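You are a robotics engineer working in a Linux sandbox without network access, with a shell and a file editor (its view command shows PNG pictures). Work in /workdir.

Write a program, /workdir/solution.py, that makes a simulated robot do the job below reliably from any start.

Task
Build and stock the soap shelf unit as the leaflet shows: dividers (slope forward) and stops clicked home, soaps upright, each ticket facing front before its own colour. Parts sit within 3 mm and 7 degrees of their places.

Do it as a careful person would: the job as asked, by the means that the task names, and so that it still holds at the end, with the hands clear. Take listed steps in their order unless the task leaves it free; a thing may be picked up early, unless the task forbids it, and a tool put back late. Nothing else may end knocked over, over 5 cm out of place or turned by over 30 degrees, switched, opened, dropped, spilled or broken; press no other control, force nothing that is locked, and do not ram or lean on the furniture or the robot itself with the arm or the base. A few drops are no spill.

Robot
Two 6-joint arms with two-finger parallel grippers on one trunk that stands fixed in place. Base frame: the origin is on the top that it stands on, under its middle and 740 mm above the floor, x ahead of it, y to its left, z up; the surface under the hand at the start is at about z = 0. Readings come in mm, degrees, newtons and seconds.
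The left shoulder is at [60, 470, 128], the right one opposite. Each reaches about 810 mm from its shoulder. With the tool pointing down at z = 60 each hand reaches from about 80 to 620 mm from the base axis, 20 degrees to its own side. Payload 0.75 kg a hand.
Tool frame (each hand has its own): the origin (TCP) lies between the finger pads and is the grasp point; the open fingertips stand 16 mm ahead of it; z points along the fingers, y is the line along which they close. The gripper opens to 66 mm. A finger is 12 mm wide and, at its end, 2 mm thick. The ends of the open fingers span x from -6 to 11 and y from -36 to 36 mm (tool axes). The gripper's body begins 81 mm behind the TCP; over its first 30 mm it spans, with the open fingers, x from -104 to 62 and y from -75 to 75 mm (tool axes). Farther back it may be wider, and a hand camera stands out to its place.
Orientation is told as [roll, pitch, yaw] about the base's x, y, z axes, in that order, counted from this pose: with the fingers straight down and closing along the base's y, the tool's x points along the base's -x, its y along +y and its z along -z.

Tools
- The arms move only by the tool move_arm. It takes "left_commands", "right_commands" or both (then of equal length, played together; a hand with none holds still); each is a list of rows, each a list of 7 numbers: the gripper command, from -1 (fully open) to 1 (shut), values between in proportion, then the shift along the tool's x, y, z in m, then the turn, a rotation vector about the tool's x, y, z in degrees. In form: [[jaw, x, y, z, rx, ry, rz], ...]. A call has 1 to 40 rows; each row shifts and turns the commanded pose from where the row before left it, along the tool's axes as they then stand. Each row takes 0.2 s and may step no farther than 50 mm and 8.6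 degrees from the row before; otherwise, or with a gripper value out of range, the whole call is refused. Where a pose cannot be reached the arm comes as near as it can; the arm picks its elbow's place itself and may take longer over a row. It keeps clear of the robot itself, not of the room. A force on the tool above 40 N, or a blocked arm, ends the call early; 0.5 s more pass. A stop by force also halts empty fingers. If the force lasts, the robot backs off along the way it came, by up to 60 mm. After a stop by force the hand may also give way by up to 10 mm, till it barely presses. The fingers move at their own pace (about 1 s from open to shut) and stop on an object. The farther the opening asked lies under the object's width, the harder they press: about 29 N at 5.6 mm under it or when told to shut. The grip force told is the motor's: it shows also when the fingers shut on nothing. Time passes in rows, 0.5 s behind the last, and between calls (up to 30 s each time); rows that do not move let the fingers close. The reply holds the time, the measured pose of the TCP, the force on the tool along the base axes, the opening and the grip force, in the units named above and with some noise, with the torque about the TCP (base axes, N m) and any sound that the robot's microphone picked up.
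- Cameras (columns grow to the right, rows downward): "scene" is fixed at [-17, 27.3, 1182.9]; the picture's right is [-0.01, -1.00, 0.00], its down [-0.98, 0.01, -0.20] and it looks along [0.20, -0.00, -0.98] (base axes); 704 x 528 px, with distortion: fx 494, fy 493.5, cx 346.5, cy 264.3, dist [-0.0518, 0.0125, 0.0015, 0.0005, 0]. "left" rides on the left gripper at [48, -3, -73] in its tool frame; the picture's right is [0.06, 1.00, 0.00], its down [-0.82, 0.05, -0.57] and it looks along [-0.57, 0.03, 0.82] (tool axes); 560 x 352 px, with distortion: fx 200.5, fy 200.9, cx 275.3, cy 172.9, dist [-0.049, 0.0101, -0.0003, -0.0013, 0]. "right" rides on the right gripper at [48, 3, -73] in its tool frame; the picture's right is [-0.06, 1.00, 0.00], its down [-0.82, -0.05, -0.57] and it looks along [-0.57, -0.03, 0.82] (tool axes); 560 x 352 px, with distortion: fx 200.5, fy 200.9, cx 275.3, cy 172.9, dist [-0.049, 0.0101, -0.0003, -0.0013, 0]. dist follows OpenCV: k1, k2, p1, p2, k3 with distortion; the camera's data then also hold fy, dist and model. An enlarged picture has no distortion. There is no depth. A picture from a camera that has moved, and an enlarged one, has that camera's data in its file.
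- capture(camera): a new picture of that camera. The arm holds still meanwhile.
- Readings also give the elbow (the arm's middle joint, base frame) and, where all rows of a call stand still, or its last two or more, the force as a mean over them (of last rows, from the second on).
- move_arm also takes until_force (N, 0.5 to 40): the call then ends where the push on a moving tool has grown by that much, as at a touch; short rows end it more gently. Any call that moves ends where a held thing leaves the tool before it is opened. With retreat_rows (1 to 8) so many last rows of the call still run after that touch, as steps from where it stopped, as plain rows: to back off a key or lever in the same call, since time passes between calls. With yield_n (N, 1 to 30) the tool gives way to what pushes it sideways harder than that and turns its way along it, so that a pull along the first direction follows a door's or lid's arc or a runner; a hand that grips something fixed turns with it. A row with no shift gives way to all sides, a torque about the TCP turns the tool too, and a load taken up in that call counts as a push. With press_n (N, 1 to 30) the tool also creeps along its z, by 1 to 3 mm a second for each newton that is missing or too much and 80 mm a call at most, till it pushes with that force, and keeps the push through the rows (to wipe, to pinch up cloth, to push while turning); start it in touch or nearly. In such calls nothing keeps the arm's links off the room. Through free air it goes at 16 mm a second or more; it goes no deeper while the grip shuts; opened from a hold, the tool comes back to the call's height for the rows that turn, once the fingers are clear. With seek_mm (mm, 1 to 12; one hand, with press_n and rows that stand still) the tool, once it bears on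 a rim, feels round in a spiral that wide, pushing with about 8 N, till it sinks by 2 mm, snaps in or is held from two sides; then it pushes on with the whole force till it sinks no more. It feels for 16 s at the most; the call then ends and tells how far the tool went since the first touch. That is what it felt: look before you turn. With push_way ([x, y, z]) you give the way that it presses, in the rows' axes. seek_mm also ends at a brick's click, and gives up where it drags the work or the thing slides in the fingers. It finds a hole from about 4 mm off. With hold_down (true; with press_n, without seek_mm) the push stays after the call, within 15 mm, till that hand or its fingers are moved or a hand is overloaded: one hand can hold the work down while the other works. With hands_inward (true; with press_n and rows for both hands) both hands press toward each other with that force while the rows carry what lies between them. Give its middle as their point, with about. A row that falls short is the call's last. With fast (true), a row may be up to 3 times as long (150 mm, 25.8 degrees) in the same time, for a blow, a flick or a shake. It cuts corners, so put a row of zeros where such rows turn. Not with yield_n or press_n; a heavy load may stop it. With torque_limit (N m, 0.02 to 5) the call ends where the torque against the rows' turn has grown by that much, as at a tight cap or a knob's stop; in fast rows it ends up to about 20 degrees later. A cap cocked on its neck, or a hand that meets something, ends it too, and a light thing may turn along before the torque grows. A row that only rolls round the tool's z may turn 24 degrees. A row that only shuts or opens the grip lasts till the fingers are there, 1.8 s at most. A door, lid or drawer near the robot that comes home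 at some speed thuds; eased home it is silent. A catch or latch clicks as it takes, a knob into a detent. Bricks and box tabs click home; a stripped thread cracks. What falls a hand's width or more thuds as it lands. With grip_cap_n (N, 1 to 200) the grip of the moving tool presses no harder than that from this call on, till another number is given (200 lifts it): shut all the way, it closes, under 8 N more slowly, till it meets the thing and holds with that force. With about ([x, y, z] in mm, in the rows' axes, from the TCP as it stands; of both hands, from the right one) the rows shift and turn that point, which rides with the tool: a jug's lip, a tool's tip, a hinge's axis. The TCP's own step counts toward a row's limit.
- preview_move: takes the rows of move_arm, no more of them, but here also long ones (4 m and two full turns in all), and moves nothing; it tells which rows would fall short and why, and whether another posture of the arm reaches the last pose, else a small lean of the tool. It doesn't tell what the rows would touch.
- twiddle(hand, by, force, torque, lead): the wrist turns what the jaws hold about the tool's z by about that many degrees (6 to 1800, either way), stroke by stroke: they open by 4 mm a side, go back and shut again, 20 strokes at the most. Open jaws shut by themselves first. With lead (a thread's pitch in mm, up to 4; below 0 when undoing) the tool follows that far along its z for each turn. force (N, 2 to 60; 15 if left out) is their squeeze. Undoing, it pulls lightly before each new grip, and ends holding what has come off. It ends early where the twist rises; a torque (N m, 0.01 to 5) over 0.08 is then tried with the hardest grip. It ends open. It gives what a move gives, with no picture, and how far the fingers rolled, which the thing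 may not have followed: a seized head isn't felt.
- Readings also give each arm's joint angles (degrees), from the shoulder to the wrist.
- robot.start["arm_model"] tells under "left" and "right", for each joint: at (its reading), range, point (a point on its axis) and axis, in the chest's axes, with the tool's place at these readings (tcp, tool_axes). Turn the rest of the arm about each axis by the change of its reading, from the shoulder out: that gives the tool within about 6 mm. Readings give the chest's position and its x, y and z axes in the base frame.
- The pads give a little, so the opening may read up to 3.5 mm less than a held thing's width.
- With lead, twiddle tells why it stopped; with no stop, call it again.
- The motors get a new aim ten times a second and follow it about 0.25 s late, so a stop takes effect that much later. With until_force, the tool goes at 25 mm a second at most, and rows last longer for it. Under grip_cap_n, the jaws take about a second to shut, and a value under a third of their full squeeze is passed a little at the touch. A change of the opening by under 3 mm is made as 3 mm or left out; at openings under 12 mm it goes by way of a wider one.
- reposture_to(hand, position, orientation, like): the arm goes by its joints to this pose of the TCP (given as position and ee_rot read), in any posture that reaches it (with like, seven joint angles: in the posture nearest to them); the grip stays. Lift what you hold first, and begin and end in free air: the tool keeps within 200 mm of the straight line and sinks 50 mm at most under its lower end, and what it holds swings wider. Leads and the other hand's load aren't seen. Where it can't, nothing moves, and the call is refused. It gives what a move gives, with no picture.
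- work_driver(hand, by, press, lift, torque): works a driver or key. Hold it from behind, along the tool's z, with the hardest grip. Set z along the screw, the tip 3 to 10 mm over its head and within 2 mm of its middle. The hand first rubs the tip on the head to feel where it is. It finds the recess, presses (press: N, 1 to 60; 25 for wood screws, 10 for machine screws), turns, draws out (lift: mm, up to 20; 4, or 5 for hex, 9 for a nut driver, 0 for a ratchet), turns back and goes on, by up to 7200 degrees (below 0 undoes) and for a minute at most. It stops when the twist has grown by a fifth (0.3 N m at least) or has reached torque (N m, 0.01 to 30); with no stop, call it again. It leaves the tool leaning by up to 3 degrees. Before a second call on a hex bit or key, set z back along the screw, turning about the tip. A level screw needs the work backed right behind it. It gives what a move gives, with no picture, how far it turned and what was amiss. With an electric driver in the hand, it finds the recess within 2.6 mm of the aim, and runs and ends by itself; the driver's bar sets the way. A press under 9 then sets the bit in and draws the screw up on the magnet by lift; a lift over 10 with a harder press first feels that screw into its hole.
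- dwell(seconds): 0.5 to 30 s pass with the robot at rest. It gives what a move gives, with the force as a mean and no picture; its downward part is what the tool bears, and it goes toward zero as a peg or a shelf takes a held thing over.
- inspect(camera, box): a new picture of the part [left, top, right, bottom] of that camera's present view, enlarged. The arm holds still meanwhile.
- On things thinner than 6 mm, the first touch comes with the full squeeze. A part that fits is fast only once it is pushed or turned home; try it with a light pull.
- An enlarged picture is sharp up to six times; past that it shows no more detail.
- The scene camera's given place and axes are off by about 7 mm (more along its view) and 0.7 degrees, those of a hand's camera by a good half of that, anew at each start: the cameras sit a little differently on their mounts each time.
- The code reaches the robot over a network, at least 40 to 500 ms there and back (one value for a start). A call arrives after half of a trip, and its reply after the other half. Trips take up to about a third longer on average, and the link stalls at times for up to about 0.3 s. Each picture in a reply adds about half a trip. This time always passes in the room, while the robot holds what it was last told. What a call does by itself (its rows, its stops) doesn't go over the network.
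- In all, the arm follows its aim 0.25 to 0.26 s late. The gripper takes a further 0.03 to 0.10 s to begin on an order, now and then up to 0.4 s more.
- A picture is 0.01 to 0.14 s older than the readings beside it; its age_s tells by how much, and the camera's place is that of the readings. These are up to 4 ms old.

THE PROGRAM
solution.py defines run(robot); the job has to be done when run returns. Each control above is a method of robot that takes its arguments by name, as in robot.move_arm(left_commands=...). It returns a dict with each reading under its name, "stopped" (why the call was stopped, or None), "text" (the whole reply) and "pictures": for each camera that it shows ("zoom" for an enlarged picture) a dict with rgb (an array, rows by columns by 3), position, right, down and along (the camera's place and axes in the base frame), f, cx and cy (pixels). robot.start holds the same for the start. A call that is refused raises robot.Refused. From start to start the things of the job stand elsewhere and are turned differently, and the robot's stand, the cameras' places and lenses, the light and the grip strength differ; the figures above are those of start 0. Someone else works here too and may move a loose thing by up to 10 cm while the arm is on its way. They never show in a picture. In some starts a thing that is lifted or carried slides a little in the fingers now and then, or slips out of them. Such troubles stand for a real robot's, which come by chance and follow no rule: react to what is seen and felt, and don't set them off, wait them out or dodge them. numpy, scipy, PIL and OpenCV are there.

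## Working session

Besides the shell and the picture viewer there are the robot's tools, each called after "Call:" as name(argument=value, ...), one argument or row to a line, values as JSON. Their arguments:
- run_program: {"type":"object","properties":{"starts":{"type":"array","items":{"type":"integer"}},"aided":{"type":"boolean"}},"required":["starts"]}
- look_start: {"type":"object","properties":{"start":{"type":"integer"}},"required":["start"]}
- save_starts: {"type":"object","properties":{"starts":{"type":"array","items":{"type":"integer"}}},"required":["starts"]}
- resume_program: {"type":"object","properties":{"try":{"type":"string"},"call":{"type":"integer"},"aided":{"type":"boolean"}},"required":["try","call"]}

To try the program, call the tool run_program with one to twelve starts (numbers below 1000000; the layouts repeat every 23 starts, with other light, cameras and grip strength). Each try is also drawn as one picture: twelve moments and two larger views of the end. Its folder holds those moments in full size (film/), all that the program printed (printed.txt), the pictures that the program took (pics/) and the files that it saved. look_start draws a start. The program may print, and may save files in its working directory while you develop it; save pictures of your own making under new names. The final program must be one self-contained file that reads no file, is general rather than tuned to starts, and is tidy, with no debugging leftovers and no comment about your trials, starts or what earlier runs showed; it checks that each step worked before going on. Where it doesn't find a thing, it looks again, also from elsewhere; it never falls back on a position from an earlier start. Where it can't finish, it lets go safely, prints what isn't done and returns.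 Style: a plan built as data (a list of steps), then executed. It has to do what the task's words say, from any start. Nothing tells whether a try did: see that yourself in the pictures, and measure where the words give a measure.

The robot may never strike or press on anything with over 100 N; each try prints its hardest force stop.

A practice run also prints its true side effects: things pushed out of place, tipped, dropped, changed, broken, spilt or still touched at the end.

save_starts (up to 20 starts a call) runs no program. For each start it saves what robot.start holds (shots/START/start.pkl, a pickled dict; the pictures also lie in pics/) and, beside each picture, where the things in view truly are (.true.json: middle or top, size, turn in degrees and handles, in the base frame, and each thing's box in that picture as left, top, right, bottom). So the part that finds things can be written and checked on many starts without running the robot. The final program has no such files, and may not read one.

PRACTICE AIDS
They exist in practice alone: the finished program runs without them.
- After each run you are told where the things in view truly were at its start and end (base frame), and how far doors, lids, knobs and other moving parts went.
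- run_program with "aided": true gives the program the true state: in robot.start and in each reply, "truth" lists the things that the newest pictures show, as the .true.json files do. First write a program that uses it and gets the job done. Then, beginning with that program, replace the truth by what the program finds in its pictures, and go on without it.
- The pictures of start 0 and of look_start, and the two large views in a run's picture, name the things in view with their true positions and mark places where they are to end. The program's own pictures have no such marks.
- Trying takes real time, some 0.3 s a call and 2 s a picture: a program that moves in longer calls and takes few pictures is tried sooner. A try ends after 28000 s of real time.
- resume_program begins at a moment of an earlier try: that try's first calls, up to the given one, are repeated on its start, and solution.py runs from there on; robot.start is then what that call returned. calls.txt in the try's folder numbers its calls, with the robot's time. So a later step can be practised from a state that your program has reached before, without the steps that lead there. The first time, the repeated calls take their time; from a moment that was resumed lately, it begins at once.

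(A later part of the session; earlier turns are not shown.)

Call:
run_program(
  starts=[31,23,26,27,28,29,32,33,34,35,36,38],
  aided=true,
)

```text
start 31: the program ran to its end; ended at 1025 s after 721 calls; force stops 0; side effects: none; picture: runs/022_start31/film.png
truly, at the start (base frame, mm): green price ticket middle [158.0, 225.0, 23.0], turned -89.0 degrees; green soap carton middle [410.0, -113.0, 42.0], turned -118.0 degrees; green soap carton middle [270.0, -276.0, 42.0], turned -51.0 degrees; pink price ticket middle [159.0, 161.0, 23.0], turned -89.0 degrees; pink soap carton middle [406.0, 59.0, 42.0], turned -94.0 degrees; pink soap carton middle [390.0, -212.0, 42.0], turned 155.0 degrees; orange price ticket middle [156.0, 289.0, 23.0], turned -89.0 degrees; orange soap carton middle [114.0, 36.0, 42.0], turned -45.0 degrees; orange soap carton middle [492.0, -262.0, 42.0], turned -159.0 degrees; divider middle [288.0, 228.0, 35.0], turned -179.0 degrees; divider middle [323.0, 229.0, 35.0], turned -179.0 degrees; divider middle [359.0, 230.0, 35.0], turned -179.0 degrees; divider middle [395.0, 231.0, 35.0], turned -179.0 degrees; front stop middle [196.0, 290.0, 23.0], turned -89.0 degrees; back stop middle [244.0, 291.0, 36.0], turned -89.0 degrees; front stop middle [198.0, 226.0, 23.0], turned -89.0 degrees
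truly, at the end (base frame, mm): green price ticket middle [226.0, 15.0, 26.0], turned -90.0 degrees; green soap carton middle [299.0, 14.0, 60.0], turned -90.0 degrees; green soap carton middle [271.0, 15.0, 60.0], turned -90.0 degrees; pink price ticket middle [226.0, -50.0, 26.0], turned -90.0 degrees; pink soap carton middle [299.0, -49.0, 60.0], turned 90.0 degrees; pink soap carton middle [271.0, -48.0, 60.0], turned -90.0 degrees; orange price ticket middle [226.0, -114.0, 26.0], turned -90.0 degrees; orange soap carton middle [271.0, -114.0, 60.0], turned -90.0 degrees; orange soap carton middle [299.0, -112.0, 60.0], turned 89.0 degrees; divider middle [292.0, -146.0, 38.0], turned -90.0 degrees; divider middle [292.0, -82.0, 38.0], turned -90.0 degrees; divider middle [292.0, -18.0, 38.0], turned -90.0 degrees; divider middle [292.0, 46.0, 38.0], turned -90.0 degrees; front stop middle [255.0, 14.0, 26.0], turned -91.0 degrees; front stop middle [255.0, -50.0, 26.0], turned -90.0 degrees; back stop middle [323.0, -50.0, 39.0], turned -90.0 degrees
The unit is built and stocked.

start 23: the program ran to its end; ended at 1074 s after 674 calls; force stops 0; side effects: none; picture: runs/022_start23/film.png
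truly, at the start (base frame, mm): green price ticket middle [132.0, 97.0, 23.0], turned -87.0 degrees; green soap carton middle [265.0, -370.0, 42.0], turned 88.0 degrees; green soap carton middle [381.0, -375.0, 42.0], turned 115.0 degrees; pink price ticket middle [136.0, 33.0, 23.0], turned -87.0 degrees; pink soap carton middle [181.0, -407.0, 42.0], turned -68.0 degrees; pink soap carton middle [413.0, -188.0, 42.0], turned -95.0 degrees; orange price ticket middle [129.0, 161.0, 23.0], turned -87.0 degrees; orange soap carton middle [292.0, -462.0, 42.0], turned 179.0 degrees; orange soap carton middle [404.0, -503.0, 42.0], turned 58.0 degrees; divider middle [262.0, 104.0, 35.0], turned -177.0 degrees; divider middle [298.0, 106.0, 35.0], turned -177.0 degrees; divider middle [334.0, 108.0, 35.0], turned -177.0 degrees; divider middle [370.0, 110.0, 35.0], turned -177.0 degrees; front stop middle [169.0, 163.0, 23.0], turned -87.0 degrees; back stop middle [216.0, 166.0, 36.0], turned -87.0 degrees; front stop middle [172.0, 99.0, 23.0], turned -87.0 degrees
truly, at the end (base frame, mm): green price ticket middle [226.0, -86.0, 26.0], turned -90.0 degrees; green soap carton middle [300.0, -85.0, 60.0], turned 90.0 degrees; green soap carton middle [271.0, -88.0, 60.0], turned 90.0 degrees; pink price ticket middle [226.0, -150.0, 26.0], turned -90.0 degrees; pink soap carton middle [299.0, -150.0, 60.0], turned -90.0 degrees; pink soap carton middle [271.0, -150.0, 60.0], turned -90.0 degrees; orange price ticket middle [226.0, -214.0, 26.0], turned -90.0 degrees; orange soap carton middle [299.0, -214.0, 60.0], turned -89.0 degrees; orange soap carton middle [271.0, -214.0, 60.0], turned 91.0 degrees; divider middle [292.0, -246.0, 38.0], turned -90.0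 degrees; divider middle [292.0, -182.0, 38.0], turned -90.0 degrees; divider middle [292.0, -118.0, 38.0], turned -90.0 degrees; divider middle [292.0, -54.0, 38.0], turned -90.0 degrees; front stop middle [255.0, -86.0, 26.0], turned -90.0 degrees; back stop middle [323.0, -86.0, 39.0], turned -90.0 degrees; front stop middle [255.0, -150.0, 26.0], turned -90.0 degrees
The unit is built and stocked.

start 26: the program ran to its end; ended at 893 s after 643 calls; force stops 0; side effects: none; picture: runs/022_start26/film.png
truly, at the start (base frame, mm): green price ticket middle [185.0, 88.0, 23.0], turned -82.0 degrees; green soap carton middle [114.0, -60.0, 42.0], turned 59.0 degrees; green soap carton middle [330.0, -350.0, 42.0], turned 93.0 degrees; pink price ticket middle [194.0, 25.0, 23.0], turned -82.0 degrees; pink soap carton middle [265.0, -414.0, 42.0], turned -32.0 degrees; pink soap carton middle [158.0, -342.0, 42.0], turned -148.0 degrees; orange price ticket middle [175.0, 152.0, 23.0], turned -82.0 degrees; orange soap carton middle [143.0, -185.0, 42.0], turned -3.0 degrees; orange soap carton middle [446.0, -287.0, 42.0], turned 53.0 degrees; divider middle [313.0, 107.0, 35.0], turned -172.0 degrees; divider middle [349.0, 112.0, 35.0], turned -172.0 degrees; divider middle [384.0, 118.0, 35.0], turned -172.0 degrees; divider middle [420.0, 123.0, 35.0], turned -172.0 degrees; front stop middle [215.0, 158.0, 23.0], turned -82.0 degrees; back stop middle [262.0, 164.0, 36.0], turned -82.0 degrees; front stop middle [224.0, 94.0, 23.0], turned -82.0 degrees
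truly, at the end (base frame, mm): green price ticket middle [225.0, -87.0, 26.0], turned -90.0 degrees; green soap carton middle [300.0, -84.0, 60.0], turned 90.0 degrees; green soap carton middle [271.0, -88.0, 60.0], turned 90.0 degrees; pink price ticket middle [226.0, -150.0, 26.0], turned -90.0 degrees; pink soap carton middle [271.0, -150.0, 60.0], turned 90.0 degrees; pink soap carton middle [300.0, -150.0, 60.0], turned -90.0 degrees; orange price ticket middle [226.0, -214.0, 26.0], turned -90.0 degrees; orange soap carton middle [270.0, -214.0, 60.0], turned -90.0 degrees; orange soap carton middle [299.0, -216.0, 60.0], turned 90.0 degrees; divider middle [292.0, -246.0, 38.0], turned -90.0 degrees; divider middle [292.0, -182.0, 38.0], turned -90.0 degrees; divider middle [292.0, -118.0, 38.0], turned -90.0 degrees; divider middle [292.0, -54.0, 38.0], turned -90.0 degrees; front stop middle [255.0, -86.0, 26.0], turned -90.0 degrees; front stop middle [255.0, -150.0, 26.0], turned -90.0 degrees; back stop middle [323.0, -150.0, 39.0], turned -90.0 degrees
The unit is built and stocked.

start 27: the program ran to its end; ended at 901 s after 656 calls; force stops 0; side effects: none; picture: runs/022_start27/film.png
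truly, at the start (base frame, mm): green price ticket middle [204.0, 184.0, 23.0], turned -84.0 degrees; green soap carton middle [148.0, -48.0, 42.0], turned -72.0 degrees; green soap carton middle [242.0, -231.0, 42.0], turned -126.0 degrees; pink price ticket middle [211.0, 120.0, 23.0], turned -84.0 degrees; pink soap carton middle [51.0, -216.0, 42.0], turned -129.0 degrees; pink soap carton middle [402.0, -229.0, 42.0], turned 28.0 degrees; orange price ticket middle [197.0, 247.0, 23.0], turned -84.0 degrees; orange soap carton middle [191.0, -372.0, 42.0], turned 143.0 degrees; orange soap carton middle [426.0, -133.0, 42.0], turned 161.0 degrees; divider middle [333.0, 198.0, 35.0], turned -174.0 degrees; divider middle [369.0, 201.0, 35.0], turned -174.0 degrees; divider middle [405.0, 205.0, 35.0], turned -174.0 degrees; divider middle [441.0, 209.0, 35.0], turned -174.0 degrees; front stop middle [237.0, 252.0, 23.0], turned -84.0 degrees; back stop middle [284.0, 257.0, 36.0], turned -84.0 degrees; front stop middle [244.0, 188.0, 23.0], turned -84.0 degrees
truly, at the end (base frame, mm): green price ticket middle [226.0, 14.0, 26.0], turned -90.0 degrees; green soap carton middle [271.0, 14.0, 60.0], turned -90.0 degrees; green soap carton middle [300.0, 14.0, 60.0], turned 90.0 degrees; pink price ticket middle [227.0, -50.0, 26.0], turned -90.0 degrees; pink soap carton middle [299.0, -49.0, 60.0], turned 90.0 degrees; pink soap carton middle [271.0, -50.0, 60.0], turned 91.0 degrees; orange price ticket middle [226.0, -114.0, 26.0], turned -90.0 degrees; orange soap carton middle [300.0, -113.0, 60.0], turned 90.0 degrees; orange soap carton middle [271.0, -114.0, 60.0], turned 90.0 degrees; divider middle [292.0, -146.0, 38.0], turned -90.0 degrees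; divider middle [292.0, -82.0, 38.0], turned -90.0 degrees; divider middle [292.0, -18.0, 38.0], turned -90.0 degrees; divider middle [292.0, 46.0, 38.0], turned -90.0 degrees; front stop middle [255.0, 14.0, 26.0], turned -90.0 degrees; back stop middle [323.0, 14.0, 39.0], turned -90.0 degrees; front stop middle [255.0, -50.0, 26.0], turned -90.0 degrees
The unit is built and stocked.

start 28: the program ran to its end; ended at 949 s after 678 calls; force stops 0; side effects: none; picture: runs/022_start28/film.png
truly, at the start (base frame, mm): green price ticket middle [155.0, 255.0, 23.0], turned -87.0 degrees; green soap carton middle [433.0, -110.0, 42.0], turned 81.0 degrees; green soap carton middle [420.0, -193.0, 42.0], turned -174.0 degrees; pink price ticket middle [159.0, 192.0, 23.0], turned -87.0 degrees; pink soap carton middle [120.0, -11.0, 42.0], turned 113.0 degrees; pink soap carton middle [335.0, -236.0, 42.0], turned 178.0 degrees; orange price ticket middle [152.0, 319.0, 23.0], turned -87.0 degrees; orange soap carton middle [248.0, -243.0, 42.0], turned -134.0 degrees; orange soap carton middle [351.0, -376.0, 42.0], turned -130.0 degrees; divider middle [285.0, 263.0, 35.0], turned -177.0 degrees; divider middle [321.0, 265.0, 35.0], turned -177.0 degrees; divider middle [357.0, 267.0, 35.0], turned -177.0 degrees; divider middle [393.0, 269.0, 35.0], turned -177.0 degrees; front stop middle [191.0, 322.0, 23.0], turned -87.0 degrees; back stop middle [239.0, 324.0, 36.0], turned -87.0 degrees; front stop middle [195.0, 258.0, 23.0], turned -87.0 degrees
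truly, at the end (base frame, mm): green price ticket middle [227.0, 64.0, 26.0], turned -90.0 degrees; green soap carton middle [299.0, 65.0, 60.0], turned -90.0 degrees; green soap carton middle [271.0, 64.0, 60.0], turned -90.0 degrees; pink price ticket middle [226.0, 0.0, 26.0], turned -90.0 degrees; pink soap carton middle [300.0, 1.0, 60.0], turned 89.0 degrees; pink soap carton middle [271.0, -1.0, 60.0], turned -90.0 degrees; orange price ticket middle [226.0, -64.0, 26.0], turned -90.0 degrees; orange soap carton middle [272.0, -63.0, 60.0], turned 90.0 degrees; orange soap carton middle [300.0, -64.0, 60.0], turned -90.0 degrees; divider middle [292.0, -96.0, 38.0], turned -90.0 degrees; divider middle [292.0, -32.0, 38.0], turned -90.0 degrees; divider middle [292.0, 32.0, 38.0], turned -90.0 degrees; divider middle [292.0, 96.0, 38.0], turned -90.0 degrees; front stop middle [255.0, 64.0, 26.0], turned -90.0 degrees; front stop middle [255.0, 0.0, 26.0], turned -91.0 degrees; front stop middle [255.0, -64.0, 26.0], turned -90.0 degrees
The unit is built and stocked.

start 29: the program ran to its end; ended at 980 s after 684 calls; force stops 0; side effects: none; picture: runs/022_start29/film.png
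truly, at the start (base frame, mm): green price ticket middle [191.0, 225.0, 23.0], turned -95.0 degrees; green soap carton middle [344.0, -217.0, 42.0], turned 114.0 degrees; green soap carton middle [279.0, -430.0, 42.0], turned 129.0 degrees; pink price ticket middle [185.0, 161.0, 23.0], turned -95.0 degrees; pink soap carton middle [150.0, -205.0, 42.0], turned -8.0 degrees; pink soap carton middle [470.0, -257.0, 42.0], turned 176.0 degrees; orange price ticket middle [196.0, 289.0, 23.0], turned -95.0 degrees; orange soap carton middle [91.0, -25.0, 42.0], turned 44.0 degrees; orange soap carton middle [98.0, -324.0, 42.0], turned -138.0 degrees; divider middle [320.0, 214.0, 35.0], turned 175.0 degrees; divider middle [356.0, 211.0, 35.0], turned 175.0 degrees; divider middle [392.0, 208.0, 35.0], turned 175.0 degrees; divider middle [428.0, 205.0, 35.0], turned 175.0 degrees; front stop middle [236.0, 285.0, 23.0], turned -95.0 degrees; back stop middle [283.0, 281.0, 36.0], turned -95.0 degrees; front stop middle [230.0, 221.0, 23.0], turned -95.0 degrees
truly, at the end (base frame, mm): green price ticket middle [225.0, 15.0, 26.0], turned -90.0 degrees; green soap carton middle [271.0, 15.0, 60.0], turned 90.0 degrees; green soap carton middle [299.0, 14.0, 60.0], turned 90.0 degrees; pink price ticket middle [226.0, -50.0, 26.0], turned -90.0 degrees; pink soap carton middle [271.0, -48.0, 60.0], turned 90.0 degrees; pink soap carton middle [300.0, -49.0, 60.0], turned 91.0 degrees; orange price ticket middle [226.0, -114.0, 26.0], turned -90.0 degrees; orange soap carton middle [299.0, -114.0, 60.0], turned 90.0 degrees; orange soap carton middle [271.0, -113.0, 60.0], turned -90.0 degrees; divider middle [292.0, -146.0, 38.0], turned -90.0 degrees; divider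 middle [292.0, -82.0, 38.0], turned -90.0 degrees; divider middle [292.0, -18.0, 38.0], turned -90.0 degrees; divider middle [292.0, 46.0, 38.0], turned -90.0 degrees; front stop middle [255.0, 14.0, 26.0], turned -90.0 degrees; front stop middle [255.0, -50.0, 26.0], turned -90.0 degrees; back stop middle [323.0, -50.0, 39.0], turned -90.0 degrees
The unit is built and stocked.

start 32: the program ran to its end; ended at 1058 s after 679 calls; force stops 0; side effects: none; picture: runs/022_start32/film.png
truly, at the start (base frame, mm): green price ticket middle [235.0, 199.0, 23.0], turned -88.0 degrees; green soap carton middle [320.0, -326.0, 42.0], turned 99.0 degrees; green soap carton middle [254.0, -248.0, 42.0], turned -65.0 degrees; pink price ticket middle [237.0, 135.0, 23.0], turned -88.0 degrees; pink soap carton middle [100.0, -230.0, 42.0], turned 156.0 degrees; pink soap carton middle [487.0, -313.0, 42.0], turned -103.0 degrees; orange price ticket middle [233.0, 263.0, 23.0], turned -88.0 degrees; orange soap carton middle [386.0, -138.0, 42.0], turned -87.0 degrees; orange soap carton middle [444.0, -61.0, 42.0], turned -4.0 degrees; divider middle [365.0, 204.0, 35.0], turned -178.0 degrees; divider middle [401.0, 205.0, 35.0], turned -178.0 degrees; divider middle [437.0, 206.0, 35.0], turned -178.0 degrees; divider middle [473.0, 208.0, 35.0], turned -178.0 degrees; front stop middle [273.0, 264.0, 23.0], turned -88.0 degrees; back stop middle [320.0, 266.0, 36.0], turned -88.0 degrees; front stop middle [275.0, 200.0, 23.0], turned -88.0 degrees
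truly, at the end (base frame, mm): green price ticket middle [226.0, 14.0, 26.0], turned -90.0 degrees; green soap carton middle [271.0, 15.0, 60.0], turned 90.0 degrees; green soap carton middle [300.0, 15.0, 60.0], turned -90.0 degrees; pink price ticket middle [226.0, -50.0, 26.0], turned -90.0 degrees; pink soap carton middle [300.0, -49.0, 60.0], turned 90.0 degrees; pink soap carton middle [271.0, -49.0, 60.0], turned -90.0 degrees; orange price ticket middle [227.0, -114.0, 26.0], turned -90.0 degrees; orange soap carton middle [272.0, -113.0, 60.0], turned -91.0 degrees; orange soap carton middle [299.0, -114.0, 60.0], turned -91.0 degrees; divider middle [292.0, -146.0, 38.0], turned -90.0 degrees; divider middle [292.0, -82.0, 38.0], turned -90.0 degrees; divider middle [292.0, -18.0, 38.0], turned -90.0 degrees; divider middle [292.0, 46.0, 38.0], turned -90.0 degrees; front stop middle [255.0, 14.0, 26.0], turned -90.0 degrees; back stop middle [323.0, 14.0, 39.0], turned -90.0 degrees; front stop middle [255.0, -50.0, 26.0], turned -90.0 degrees
The unit is built and stocked.

start 33: the program ran to its end; ended at 1074 s after 788 calls; force stops 0; side effects: none; picture: runs/022_start33/film.png
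truly, at the start (base frame, mm): green price ticket middle [169.0, 204.0, 23.0], turned -85.0 degrees; green soap carton middle [208.0, -451.0, 42.0], turned 80.0 degrees; green soap carton middle [228.0, -317.0, 42.0], turned 170.0 degrees; pink price ticket middle [174.0, 140.0, 23.0], turned -85.0 degrees; pink soap carton middle [125.0, -25.0, 42.0], turned 41.0 degrees; pink soap carton middle [113.0, -203.0, 42.0], turned 32.0 degrees; orange price ticket middle [164.0, 267.0, 23.0], turned -85.0 degrees; orange soap carton middle [64.0, -298.0, 42.0], turned -124.0 degrees; orange soap carton middle [437.0, -216.0, 42.0], turned -111.0 degrees; divider middle [299.0, 214.0, 35.0], turned -175.0 degrees; divider middle [335.0, 217.0, 35.0], turned -175.0 degrees; divider middle [370.0, 220.0, 35.0], turned -175.0 degrees; divider middle [406.0, 223.0, 35.0], turned -175.0 degrees; front stop middle [204.0, 271.0, 23.0], turned -85.0 degrees; back stop middle [251.0, 274.0, 36.0], turned -85.0 degrees; front stop middle [209.0, 207.0, 23.0], turned -85.0 degrees
truly, at the end (base frame, mm): green price ticket middle [226.0, 14.0, 26.0], turned -90.0 degrees; green soap carton middle [299.0, 15.0, 60.0], turned 90.0 degrees; green soap carton middle [271.0, 14.0, 60.0], turned 90.0 degrees; pink price ticket middle [226.0, -50.0, 26.0], turned -90.0 degrees; pink soap carton middle [299.0, -50.0, 60.0], turned -91.0 degrees; pink soap carton middle [271.0, -50.0, 60.0], turned 89.0 degrees; orange price ticket middle [226.0, -114.0, 26.0], turned -90.0 degrees; orange soap carton middle [299.0, -114.0, 60.0], turned 90.0 degrees; orange soap carton middle [271.0, -114.0, 60.0], turned -90.0 degrees; divider middle [292.0, -146.0, 38.0], turned -90.0 degrees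; divider middle [292.0, -82.0, 38.0], turned -90.0 degrees; divider middle [292.0, -18.0, 38.0], turned -90.0 degrees; divider middle [292.0, 46.0, 38.0], turned -90.0 degrees; front stop middle [255.0, 14.0, 26.0], turned -90.0 degrees; back stop middle [323.0, 14.0, 39.0], turned -90.0 degrees; front stop middle [255.0, -50.0, 26.0], turned -90.0 degrees
The unit is built and stocked.

start 34: the program ran to its end; ended at 958 s after 699 calls; force stops 0; side effects: none; picture: runs/022_start34/film.png
truly, at the start (base frame, mm): green price ticket middle [218.0, 184.0, 23.0], turned -85.0 degrees; green soap carton middle [52.0, -231.0, 42.0], turned 9.0 degrees; green soap carton middle [269.0, -221.0, 42.0], turned -99.0 degrees; pink price ticket middle [224.0, 120.0, 23.0], turned -85.0 degrees; pink soap carton middle [323.0, -217.0, 42.0], turned -97.0 degrees; pink soap carton middle [413.0, -26.0, 42.0], turned -137.0 degrees; orange price ticket middle [212.0, 248.0, 23.0], turned -85.0 degrees; orange soap carton middle [397.0, -296.0, 42.0], turned 62.0 degrees; orange soap carton middle [49.0, -115.0, 42.0], turned -65.0 degrees; divider middle [347.0, 196.0, 35.0], turned -175.0 degrees; divider middle [383.0, 199.0, 35.0], turned -175.0 degrees; divider middle [419.0, 202.0, 35.0], turned -175.0 degrees; divider middle [455.0, 206.0, 35.0], turned -175.0 degrees; front stop middle [252.0, 251.0, 23.0], turned -85.0 degrees; back stop middle [299.0, 256.0, 36.0], turned -85.0 degrees; front stop middle [258.0, 187.0, 23.0], turned -85.0 degrees
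truly, at the end (base frame, mm): green price ticket middle [226.0, 14.0, 26.0], turned -90.0 degrees; green soap carton middle [271.0, 13.0, 60.0], turned -90.0 degrees; green soap carton middle [298.0, 15.0, 60.0], turned -90.0 degrees; pink price ticket middle [226.0, -50.0, 26.0], turned -90.0 degrees; pink soap carton middle [299.0, -50.0, 60.0], turned -90.0 degrees; pink soap carton middle [271.0, -49.0, 60.0], turned -90.0 degrees; orange price ticket middle [226.0, -114.0, 26.0], turned -90.0 degrees; orange soap carton middle [271.0, -115.0, 60.0], turned 90.0 degrees; orange soap carton middle [299.0, -114.0, 60.0], turned -90.0 degrees; divider middle [292.0, -146.0, 38.0], turned -90.0 degrees; divider middle [292.0, -82.0, 38.0], turned -90.0 degrees; divider middle [292.0, -18.0, 38.0], turned -90.0 degrees; divider middle [292.0, 46.0, 38.0], turned -90.0 degrees; front stop middle [255.0, 14.0, 26.0], turned -90.0 degrees; back stop middle [323.0, 14.0, 39.0], turned -91.0 degrees; front stop middle [255.0, -50.0, 26.0], turned -90.0 degrees
The unit is built and stocked.

start 35: the program ran to its end; ended at 1097 s after 719 calls; force stops 0; side effects: none; picture: runs/022_start35/film.png
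truly, at the start (base frame, mm): green price ticket middle [206.0, 180.0, 23.0], turned -81.0 degrees; green soap carton middle [158.0, -71.0, 42.0], turned 175.0 degrees; green soap carton middle [458.0, -211.0, 42.0], turned -51.0 degrees; pink price ticket middle [215.0, 117.0, 23.0], turned -81.0 degrees; pink soap carton middle [448.0, -291.0, 42.0], turned -16.0 degrees; pink soap carton middle [251.0, -332.0, 42.0], turned 153.0 degrees; orange price ticket middle [196.0, 243.0, 23.0], turned -81.0 degrees; orange soap carton middle [79.0, -147.0, 42.0], turned 158.0 degrees; orange soap carton middle [370.0, -449.0, 42.0], turned -38.0 degrees; divider middle [334.0, 200.0, 35.0], turned -171.0 degrees; divider middle [370.0, 205.0, 35.0], turned -171.0 degrees; divider middle [405.0, 211.0, 35.0], turned -171.0 degrees; divider middle [441.0, 216.0, 35.0], turned -171.0 degrees; front stop middle [235.0, 249.0, 23.0], turned -81.0 degrees; back stop middle [283.0, 257.0, 36.0], turned -81.0 degrees; front stop middle [245.0, 186.0, 23.0], turned -81.0 degrees
truly, at the end (base frame, mm): green price ticket middle [226.0, 14.0, 26.0], turned -90.0 degrees; green soap carton middle [271.0, 15.0, 60.0], turned 90.0 degrees; green soap carton middle [299.0, 15.0, 60.0], turned -90.0 degrees; pink price ticket middle [226.0, -50.0, 26.0], turned -90.0 degrees; pink soap carton middle [271.0, -49.0, 60.0], turned 89.0 degrees; pink soap carton middle [300.0, -50.0, 60.0], turned 90.0 degrees; orange price ticket middle [226.0, -113.0, 26.0], turned -90.0 degrees; orange soap carton middle [270.0, -113.0, 60.0], turned 90.0 degrees; orange soap carton middle [298.0, -114.0, 60.0], turned -90.0 degrees; divider middle [292.0, -146.0, 38.0], turned -90.0 degrees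; divider middle [292.0, -82.0, 38.0], turned -90.0 degrees; divider middle [292.0, -18.0, 38.0], turned -90.0 degrees; divider middle [292.0, 46.0, 38.0], turned -90.0 degrees; front stop middle [255.0, 14.0, 26.0], turned -90.0 degrees; back stop middle [323.0, 14.0, 39.0], turned -90.0 degrees; front stop middle [255.0, -50.0, 26.0], turned -91.0 degrees
The unit is built and stocked.

start 36: the program ran to its end; ended at 1168 s after 709 calls; force stops 0; side effects: none; picture: runs/022_start36/film.png
truly, at the start (base frame, mm): green price ticket middle [230.0, 127.0, 23.0], turned -84.0 degrees; green soap carton middle [407.0, -386.0, 42.0], turned -163.0 degrees; green soap carton middle [416.0, -159.0, 42.0], turned -49.0 degrees; pink price ticket middle [236.0, 64.0, 23.0], turned -84.0 degrees; pink soap carton middle [168.0, -265.0, 42.0], turned -171.0 degrees; pink soap carton middle [420.0, -34.0, 42.0], turned -142.0 degrees; orange price ticket middle [223.0, 191.0, 23.0], turned -84.0 degrees; orange soap carton middle [301.0, -266.0, 42.0], turned -84.0 degrees; orange soap carton middle [263.0, -416.0, 42.0], turned 111.0 degrees; divider middle [359.0, 141.0, 35.0], turned -174.0 degrees; divider middle [395.0, 144.0, 35.0], turned -174.0 degrees; divider middle [431.0, 148.0, 35.0], turned -174.0 degrees; divider middle [466.0, 152.0, 35.0], turned -174.0 degrees; front stop middle [263.0, 195.0, 23.0], turned -84.0 degrees; back stop middle [310.0, 200.0, 36.0], turned -84.0 degrees; front stop middle [270.0, 131.0, 23.0], turned -84.0 degrees
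truly, at the end (base frame, mm): green price ticket middle [226.0, -36.0, 26.0], turned -90.0 degrees; green soap carton middle [299.0, -36.0, 60.0], turned -90.0 degrees; green soap carton middle [270.0, -37.0, 60.0], turned -90.0 degrees; pink price ticket middle [226.0, -101.0, 26.0], turned -90.0 degrees; pink soap carton middle [271.0, -100.0, 60.0], turned -90.0 degrees; pink soap carton middle [298.0, -100.0, 60.0], turned 90.0 degrees; orange price ticket middle [226.0, -164.0, 26.0], turned -90.0 degrees; orange soap carton middle [299.0, -164.0, 60.0], turned -90.0 degrees; orange soap carton middle [271.0, -164.0, 60.0], turned 90.0 degrees; divider middle [292.0, -4.0, 38.0], turned -90.0 degrees; divider middle [292.0, -196.0, 38.0], turned -90.0 degrees; divider middle [292.0, -132.0, 38.0], turned -90.0 degrees; divider middle [292.0, -68.0, 38.0], turned -90.0 degrees; front stop middle [255.0, -36.0, 26.0], turned -90.0 degrees; back stop middle [323.0, -36.0, 39.0], turned -89.0 degrees; front stop middle [255.0, -100.0, 26.0], turned -90.0 degrees
The unit is built and stocked.

start 38: the program ran to its end; ended at 950 s after 701 calls; force stops 0; side effects: none; picture: runs/022_start38/film.png
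truly, at the start (base frame, mm): green price ticket middle [237.0, 201.0, 23.0], turned -88.0 degrees; green soap carton middle [310.0, -251.0, 42.0], turned 115.0 degrees; green soap carton middle [468.0, -266.0, 42.0], turned -68.0 degrees; pink price ticket middle [239.0, 137.0, 23.0], turned -88.0 degrees; pink soap carton middle [407.0, 42.0, 42.0], turned -173.0 degrees; pink soap carton middle [411.0, -283.0, 42.0], turned -89.0 degrees; orange price ticket middle [235.0, 265.0, 23.0], turned -88.0 degrees; orange soap carton middle [124.0, -156.0, 42.0], turned 175.0 degrees; orange soap carton middle [61.0, -292.0, 42.0], turned -94.0 degrees; divider middle [367.0, 205.0, 35.0], turned -178.0 degrees; divider middle [403.0, 206.0, 35.0], turned -178.0 degrees; divider middle [439.0, 207.0, 35.0], turned -178.0 degrees; divider middle [475.0, 209.0, 35.0], turned -178.0 degrees; front stop middle [275.0, 266.0, 23.0], turned -88.0 degrees; back stop middle [323.0, 268.0, 36.0], turned -88.0 degrees; front stop middle [277.0, 202.0, 23.0], turned -88.0 degrees
truly, at the end (base frame, mm): green price ticket middle [226.0, 15.0, 26.0], turned -90.0 degrees; green soap carton middle [300.0, 15.0, 60.0], turned 89.0 degrees; green soap carton middle [271.0, 15.0, 60.0], turned -90.0 degrees; pink price ticket middle [226.0, -50.0, 26.0], turned -90.0 degrees; pink soap carton middle [298.0, -50.0, 60.0], turned -91.0 degrees; pink soap carton middle [271.0, -49.0, 60.0], turned -91.0 degrees; orange price ticket middle [226.0, -114.0, 26.0], turned -90.0 degrees; orange soap carton middle [270.0, -114.0, 60.0], turned 90.0 degrees; orange soap carton middle [298.0, -114.0, 60.0], turned 90.0 degrees; divider middle [292.0, -146.0, 38.0], turned -90.0 degrees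; divider middle [292.0, -82.0, 38.0], turned -90.0 degrees; divider middle [292.0, -18.0, 38.0], turned -90.0 degrees; divider middle [292.0, 46.0, 38.0], turned -90.0 degrees; front stop middle [255.0, 14.0, 26.0], turned -90.0 degrees; front stop middle [255.0, -50.0, 26.0], turned -90.0 degrees; back stop middle [323.0, -50.0, 39.0], turned -90.0 degrees
The unit is built and stocked.
```

```bash
cd /workdir; for d in runs/022_*; do echo $d $(grep -c REGRIP $d/log.txt) regrips $(grep -c "seat False" $d/log.txt) misses $(grep -c SLID $d/log.txt) slid $(grep -c " HOP" $d/log.txt) hops $(tail -1 $d/log.txt); grep -h "TROUBLE\|NOT SHOWN\|LOSE\|pop\|thud\|REVIEW" $d/log.txt | cut -c1-200; done; cat /tmp/e1.py; python3 /tmp/e1.py 022
```

```text
runs/022_start23 5 regrips 1 misses 3 slid 21 hops 674 1074 END real 1278 cpu 76
 673  1068 REVIEW [('fo', 0.3, -0.4), ('fg', -0.2, -1.4), ('fp', -0.0, 0.0), ('bo', -1.0, 0.1), ('bg', 0.9, 1.0), ('bp', -0.3, -0.5)]
runs/022_start26 1 regrips 0 misses 2 slid 22 hops 643 893 END real 1114 cpu 86
 642   888 REVIEW [('fo', -0.1, 0.7), ('fg', -0.2, -1.2), ('fp', -0.2, 0.4), ('bo', -0.7, -1.3), ('bg', 0.8, -0.6), ('bp', 0.2, 0.6)]
runs/022_start27 1 regrips 0 misses 0 slid 23 hops 656 901 END real 1072 cpu 81
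 655   895 REVIEW [('fo', -0.1, 0.2), ('fg', 0.0, -0.1), ('fp', -0.3, -0.5), ('bo', 0.2, 1.1), ('bg', -0.3, -0.8), ('bp', -0.5, 1.2)]
runs/022_start28 3 regrips 0 misses 6 slid 24 hops 678 949 END real 1137 cpu 83
 418   557 TROUBLE travel the right arm was stopped: stopped in row 6 (right hand): the held thing left the tool; the commanded pose is now the measured one
 420   559 LOSE Sorange right [ 345.6 -380.6   88.1]
 431   573 NOT SHOWN 0.01 0.00
 474   640 TROUBLE travel the right arm was stopped: stopped in row 6 (right hand): the held thing left the tool; the commanded pose is now the measured one
 475   641 LOSE Sgreen right [ 434.4 -116.7   83.4]
 485   658 NOT SHOWN 0.10 0.00
 637   881 NOT SHOWN 0.65 0.42
 637   881 LOSE Spink table [116.8 -11.1   0. ]
 637   881 TROUBLE take a soap is not where it was
 646   896 NOT SHOWN 0.31 0.30
 677   943 REVIEW [('fo', 1.6, 0.7), ('fg', 0.5, -0.5), ('fp', 0.5, -0.8), ('bo', 0.6, 0.0), ('bg', -0.5, -0.8), ('bp', 1.2, 0.5)]
runs/022_start29 2 regrips 0 misses 0 slid 24 hops 684 980 END real 1165 cpu 77
 683   975 REVIEW [('fo', -0.1, 0.5), ('fg', -0.1, 0.9), ('fp', -0.2, 1.7), ('bo', -1.0, -1.0), ('bg', -0.2, -0.6), ('bp', 0.5, 0.9)]
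runs/022_start31 5 regrips 0 misses 1 slid 24 hops 721 1025 END real 1225 cpu 81
 720  1020 REVIEW [('fo', 0.0, 0.0), ('fg', -0.0, 0.3), ('fp', -0.3, 1.3), ('bo', -0.9, 1.6), ('bg', -0.5, 0.1), ('bp', -0.2, 1.1)]
runs/022_start32 4 regrips 0 misses 3 slid 23 hops 679 1058 END real 1255 cpu 71
 678  1052 REVIEW [('fo', 1.0, 1.0), ('fg', 0.9, 1.2), ('fp', -0.0, 1.5), ('bo', -1.4, -0.6), ('bg', 0.9, 0.7), ('bp', 0.2, 0.4)]
runs/022_start33 4 regrips 3 misses 3 slid 25 hops 788 1074 END real 1289 cpu 85
 557   754 TROUBLE travel the right arm was stopped: stopped in row 7 (right hand): the held thing left the tool; the commanded pose is now the measured one
 559   756 LOSE Sorange right [ 432.5 -217.4  101.4]
 570   770 NOT SHOWN 0.11 0.00
 741  1004 TROUBLE travel the right arm was stopped: stopped in row 1 (right hand): the held thing left the tool; the commanded pose is now the measured one
 744  1007 LOSE Spink right [125.7 -24.7  17.6]
 755  1024 NOT SHOWN 0.18 0.11
 787  1068 REVIEW [('fo', 0.1, 0.2), ('fg', 0.1, 0.4), ('fp', 0.3, -0.4), ('bo', -0.7, -0.0), ('bg', -0.4, 0.7), ('bp', -0.3, 0.0)]
runs/022_start34 5 regrips 0 misses 6 slid 23 hops 699 958 END real 1167 cpu 71
 698   952 REVIEW [('fo', 0.1, -0.6), ('fg', 0.0, -0.8), ('fp', -0.1, 1.5), ('bo', -0.5, -0.1), ('bg', -0.5, 0.4), ('bp', -0.4, -0.3)]
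runs/022_start35 1 regrips 1 misses 1 slid 25 hops 719 1097 END real 1287 cpu 91
 645   981 NOT SHOWN 0.18 0.59
 645   981 LOSE Sgreen table [ 463.7 -209.7    0. ]
 645   981 TROUBLE take a soap is not where it was
 654   996 NOT SHOWN 0.15 0.10
 718  1091 REVIEW [('fo', -0.2, 0.3), ('fg', 0.8, 0.9), ('fp', -0.2, 0.5), ('bo', -1.8, -0.5), ('bg', -0.2, 1.1), ('bp', 0.9, -0.8)]
runs/022_start36 4 regrips 3 misses 3 slid 23 hops 709 1168 END real 1343 cpu 80
 708  1162 REVIEW [('fo', -0.2, 0.3), ('fg', -0.2, -0.8), ('fp', -0.3, -0.2), ('bo', -1.1, -0.2), ('bg', -0.3, 0.1), ('bp', -1.0, 0.5)]
runs/022_start38 2 regrips 2 misses 1 slid 23 hops 701 950 END real 1154 cpu 73
 700   945 REVIEW [('fo', -0.2, -0.4), ('fg', -0.0, 0.4), ('fp', -0.1, 0.4), ('bo', -0.7, -0.4), ('bg', 0.2, 0.8), ('bp', -2.0, -0.4)]
"""final true errors of soaps in the base frame (from the last truth of an aided run)"""
import sys,pickle,glob,numpy as np
for d in sorted(sum((glob.glob('/workdir/runs/%s*'%a) for a in sys.argv[1:]),[])):
    L=pickle.load(open(d+'/log.pkl','rb'));T=[e[2]['truth'] for e in L if e[2].get('truth')][-1]
    D=np.array(sorted([t['centre'][:2] for t in T if t['name']=='divider' and t['centre'][2]==38],key=lambda c:c[1]))
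    if len(D)<4: print(d,'dividers',len(D));continue
    tk=np.array([t['centre'][:2] for t in T if 'ticket' in t['name']]).mean(0)
    bx=(D[:,0].mean()-9.1+tk[0]+57.1)/2;by=D[:,1].mean();o=[]
    for t in T:
        if 'soap' in t['name']:
            y=t['centre'][1]-by-dict(g=64,p=0,o=-64)[t['name'][0]];x=t['centre'][0]-bx;r='F' if x<2 else 'B';x-=-12.2 if x<2 else 16.5
            o.append((r+t['name'][0],'%+.1f,%+.1f%s'%(x,y,'!' if np.hypot(x,y)>2.2 else ' ')))
    print(d[-11:],' '.join(a+b for a,b in sorted(o)))
022_start23 Bg+0.5,+1.0  Bo-0.5,+0.0  Bp-0.5,+0.0  Fg+0.2,-2.0  Fo+0.2,+0.0  Fp+0.2,+0.0 
022_start26 Bg+0.7,+2.0  Bo-0.3,-2.0  Bp+0.7,+0.0  Fg+0.4,-2.0  Fo-0.6,+0.0  Fp+0.4,+0.0 
022_start27 Bg+0.3,+0.0  Bo+0.3,+1.0  Bp-0.7,+1.0  Fg+0.0,+0.0  Fo+0.0,+0.0  Fp+0.0,+0.0 
022_start28 Bg-0.7,+1.0  Bo+0.3,+0.0  Bp+0.3,+1.0  Fg+0.0,+0.0  Fo+1.0,+1.0  Fp+0.0,-1.0 
022_start29 Bg-0.3,+0.0  Bo-0.3,+0.0  Bp+0.7,+1.0  Fg+0.4,+1.0  Fo+0.4,+1.0  Fp+0.4,+2.0 
022_start31 Bg-0.5,+0.0  Bo-0.5,+2.0  Bp-0.5,+1.0  Fg+0.2,+1.0  Fo+0.2,+0.0  Fp+0.2,+2.0 
022_start32 Bg+0.3,+1.0  Bo-0.7,+0.0  Bp+0.3,+1.0  Fg+0.0,+1.0  Fo+1.0,+1.0  Fp+0.0,+1.0 
022_start33 Bg-0.5,+1.0  Bo-0.5,+0.0  Bp-0.5,+0.0  Fg+0.2,+0.0  Fo+0.2,+0.0  Fp+0.2,+0.0 
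022_start34 Bg-1.5,+1.0  Bo-0.5,+0.0  Bp-0.5,+0.0  Fg+0.2,-1.0  Fo+0.2,-1.0  Fp+0.2,+1.0 
022_start35 Bg-0.5,+1.0  Bo-1.5,+0.0  Bp+0.5,+0.0  Fg+0.2,+1.0  Fo-0.8,+1.0  Fp+0.2,+1.0 
022_start36 Bg-0.5,+0.0  Bo-0.5,+0.0  Bp-1.5,+0.0  Fg-0.8,-1.0  Fo+0.2,+0.0  Fp+0.2,+0.0 
022_start38 Bg+0.5,+1.0  Bo-1.5,+0.0  Bp-1.5,+0.0  Fg+0.2,+1.0  Fo-0.8,+0.0  Fp+0.2,+1.0 
```

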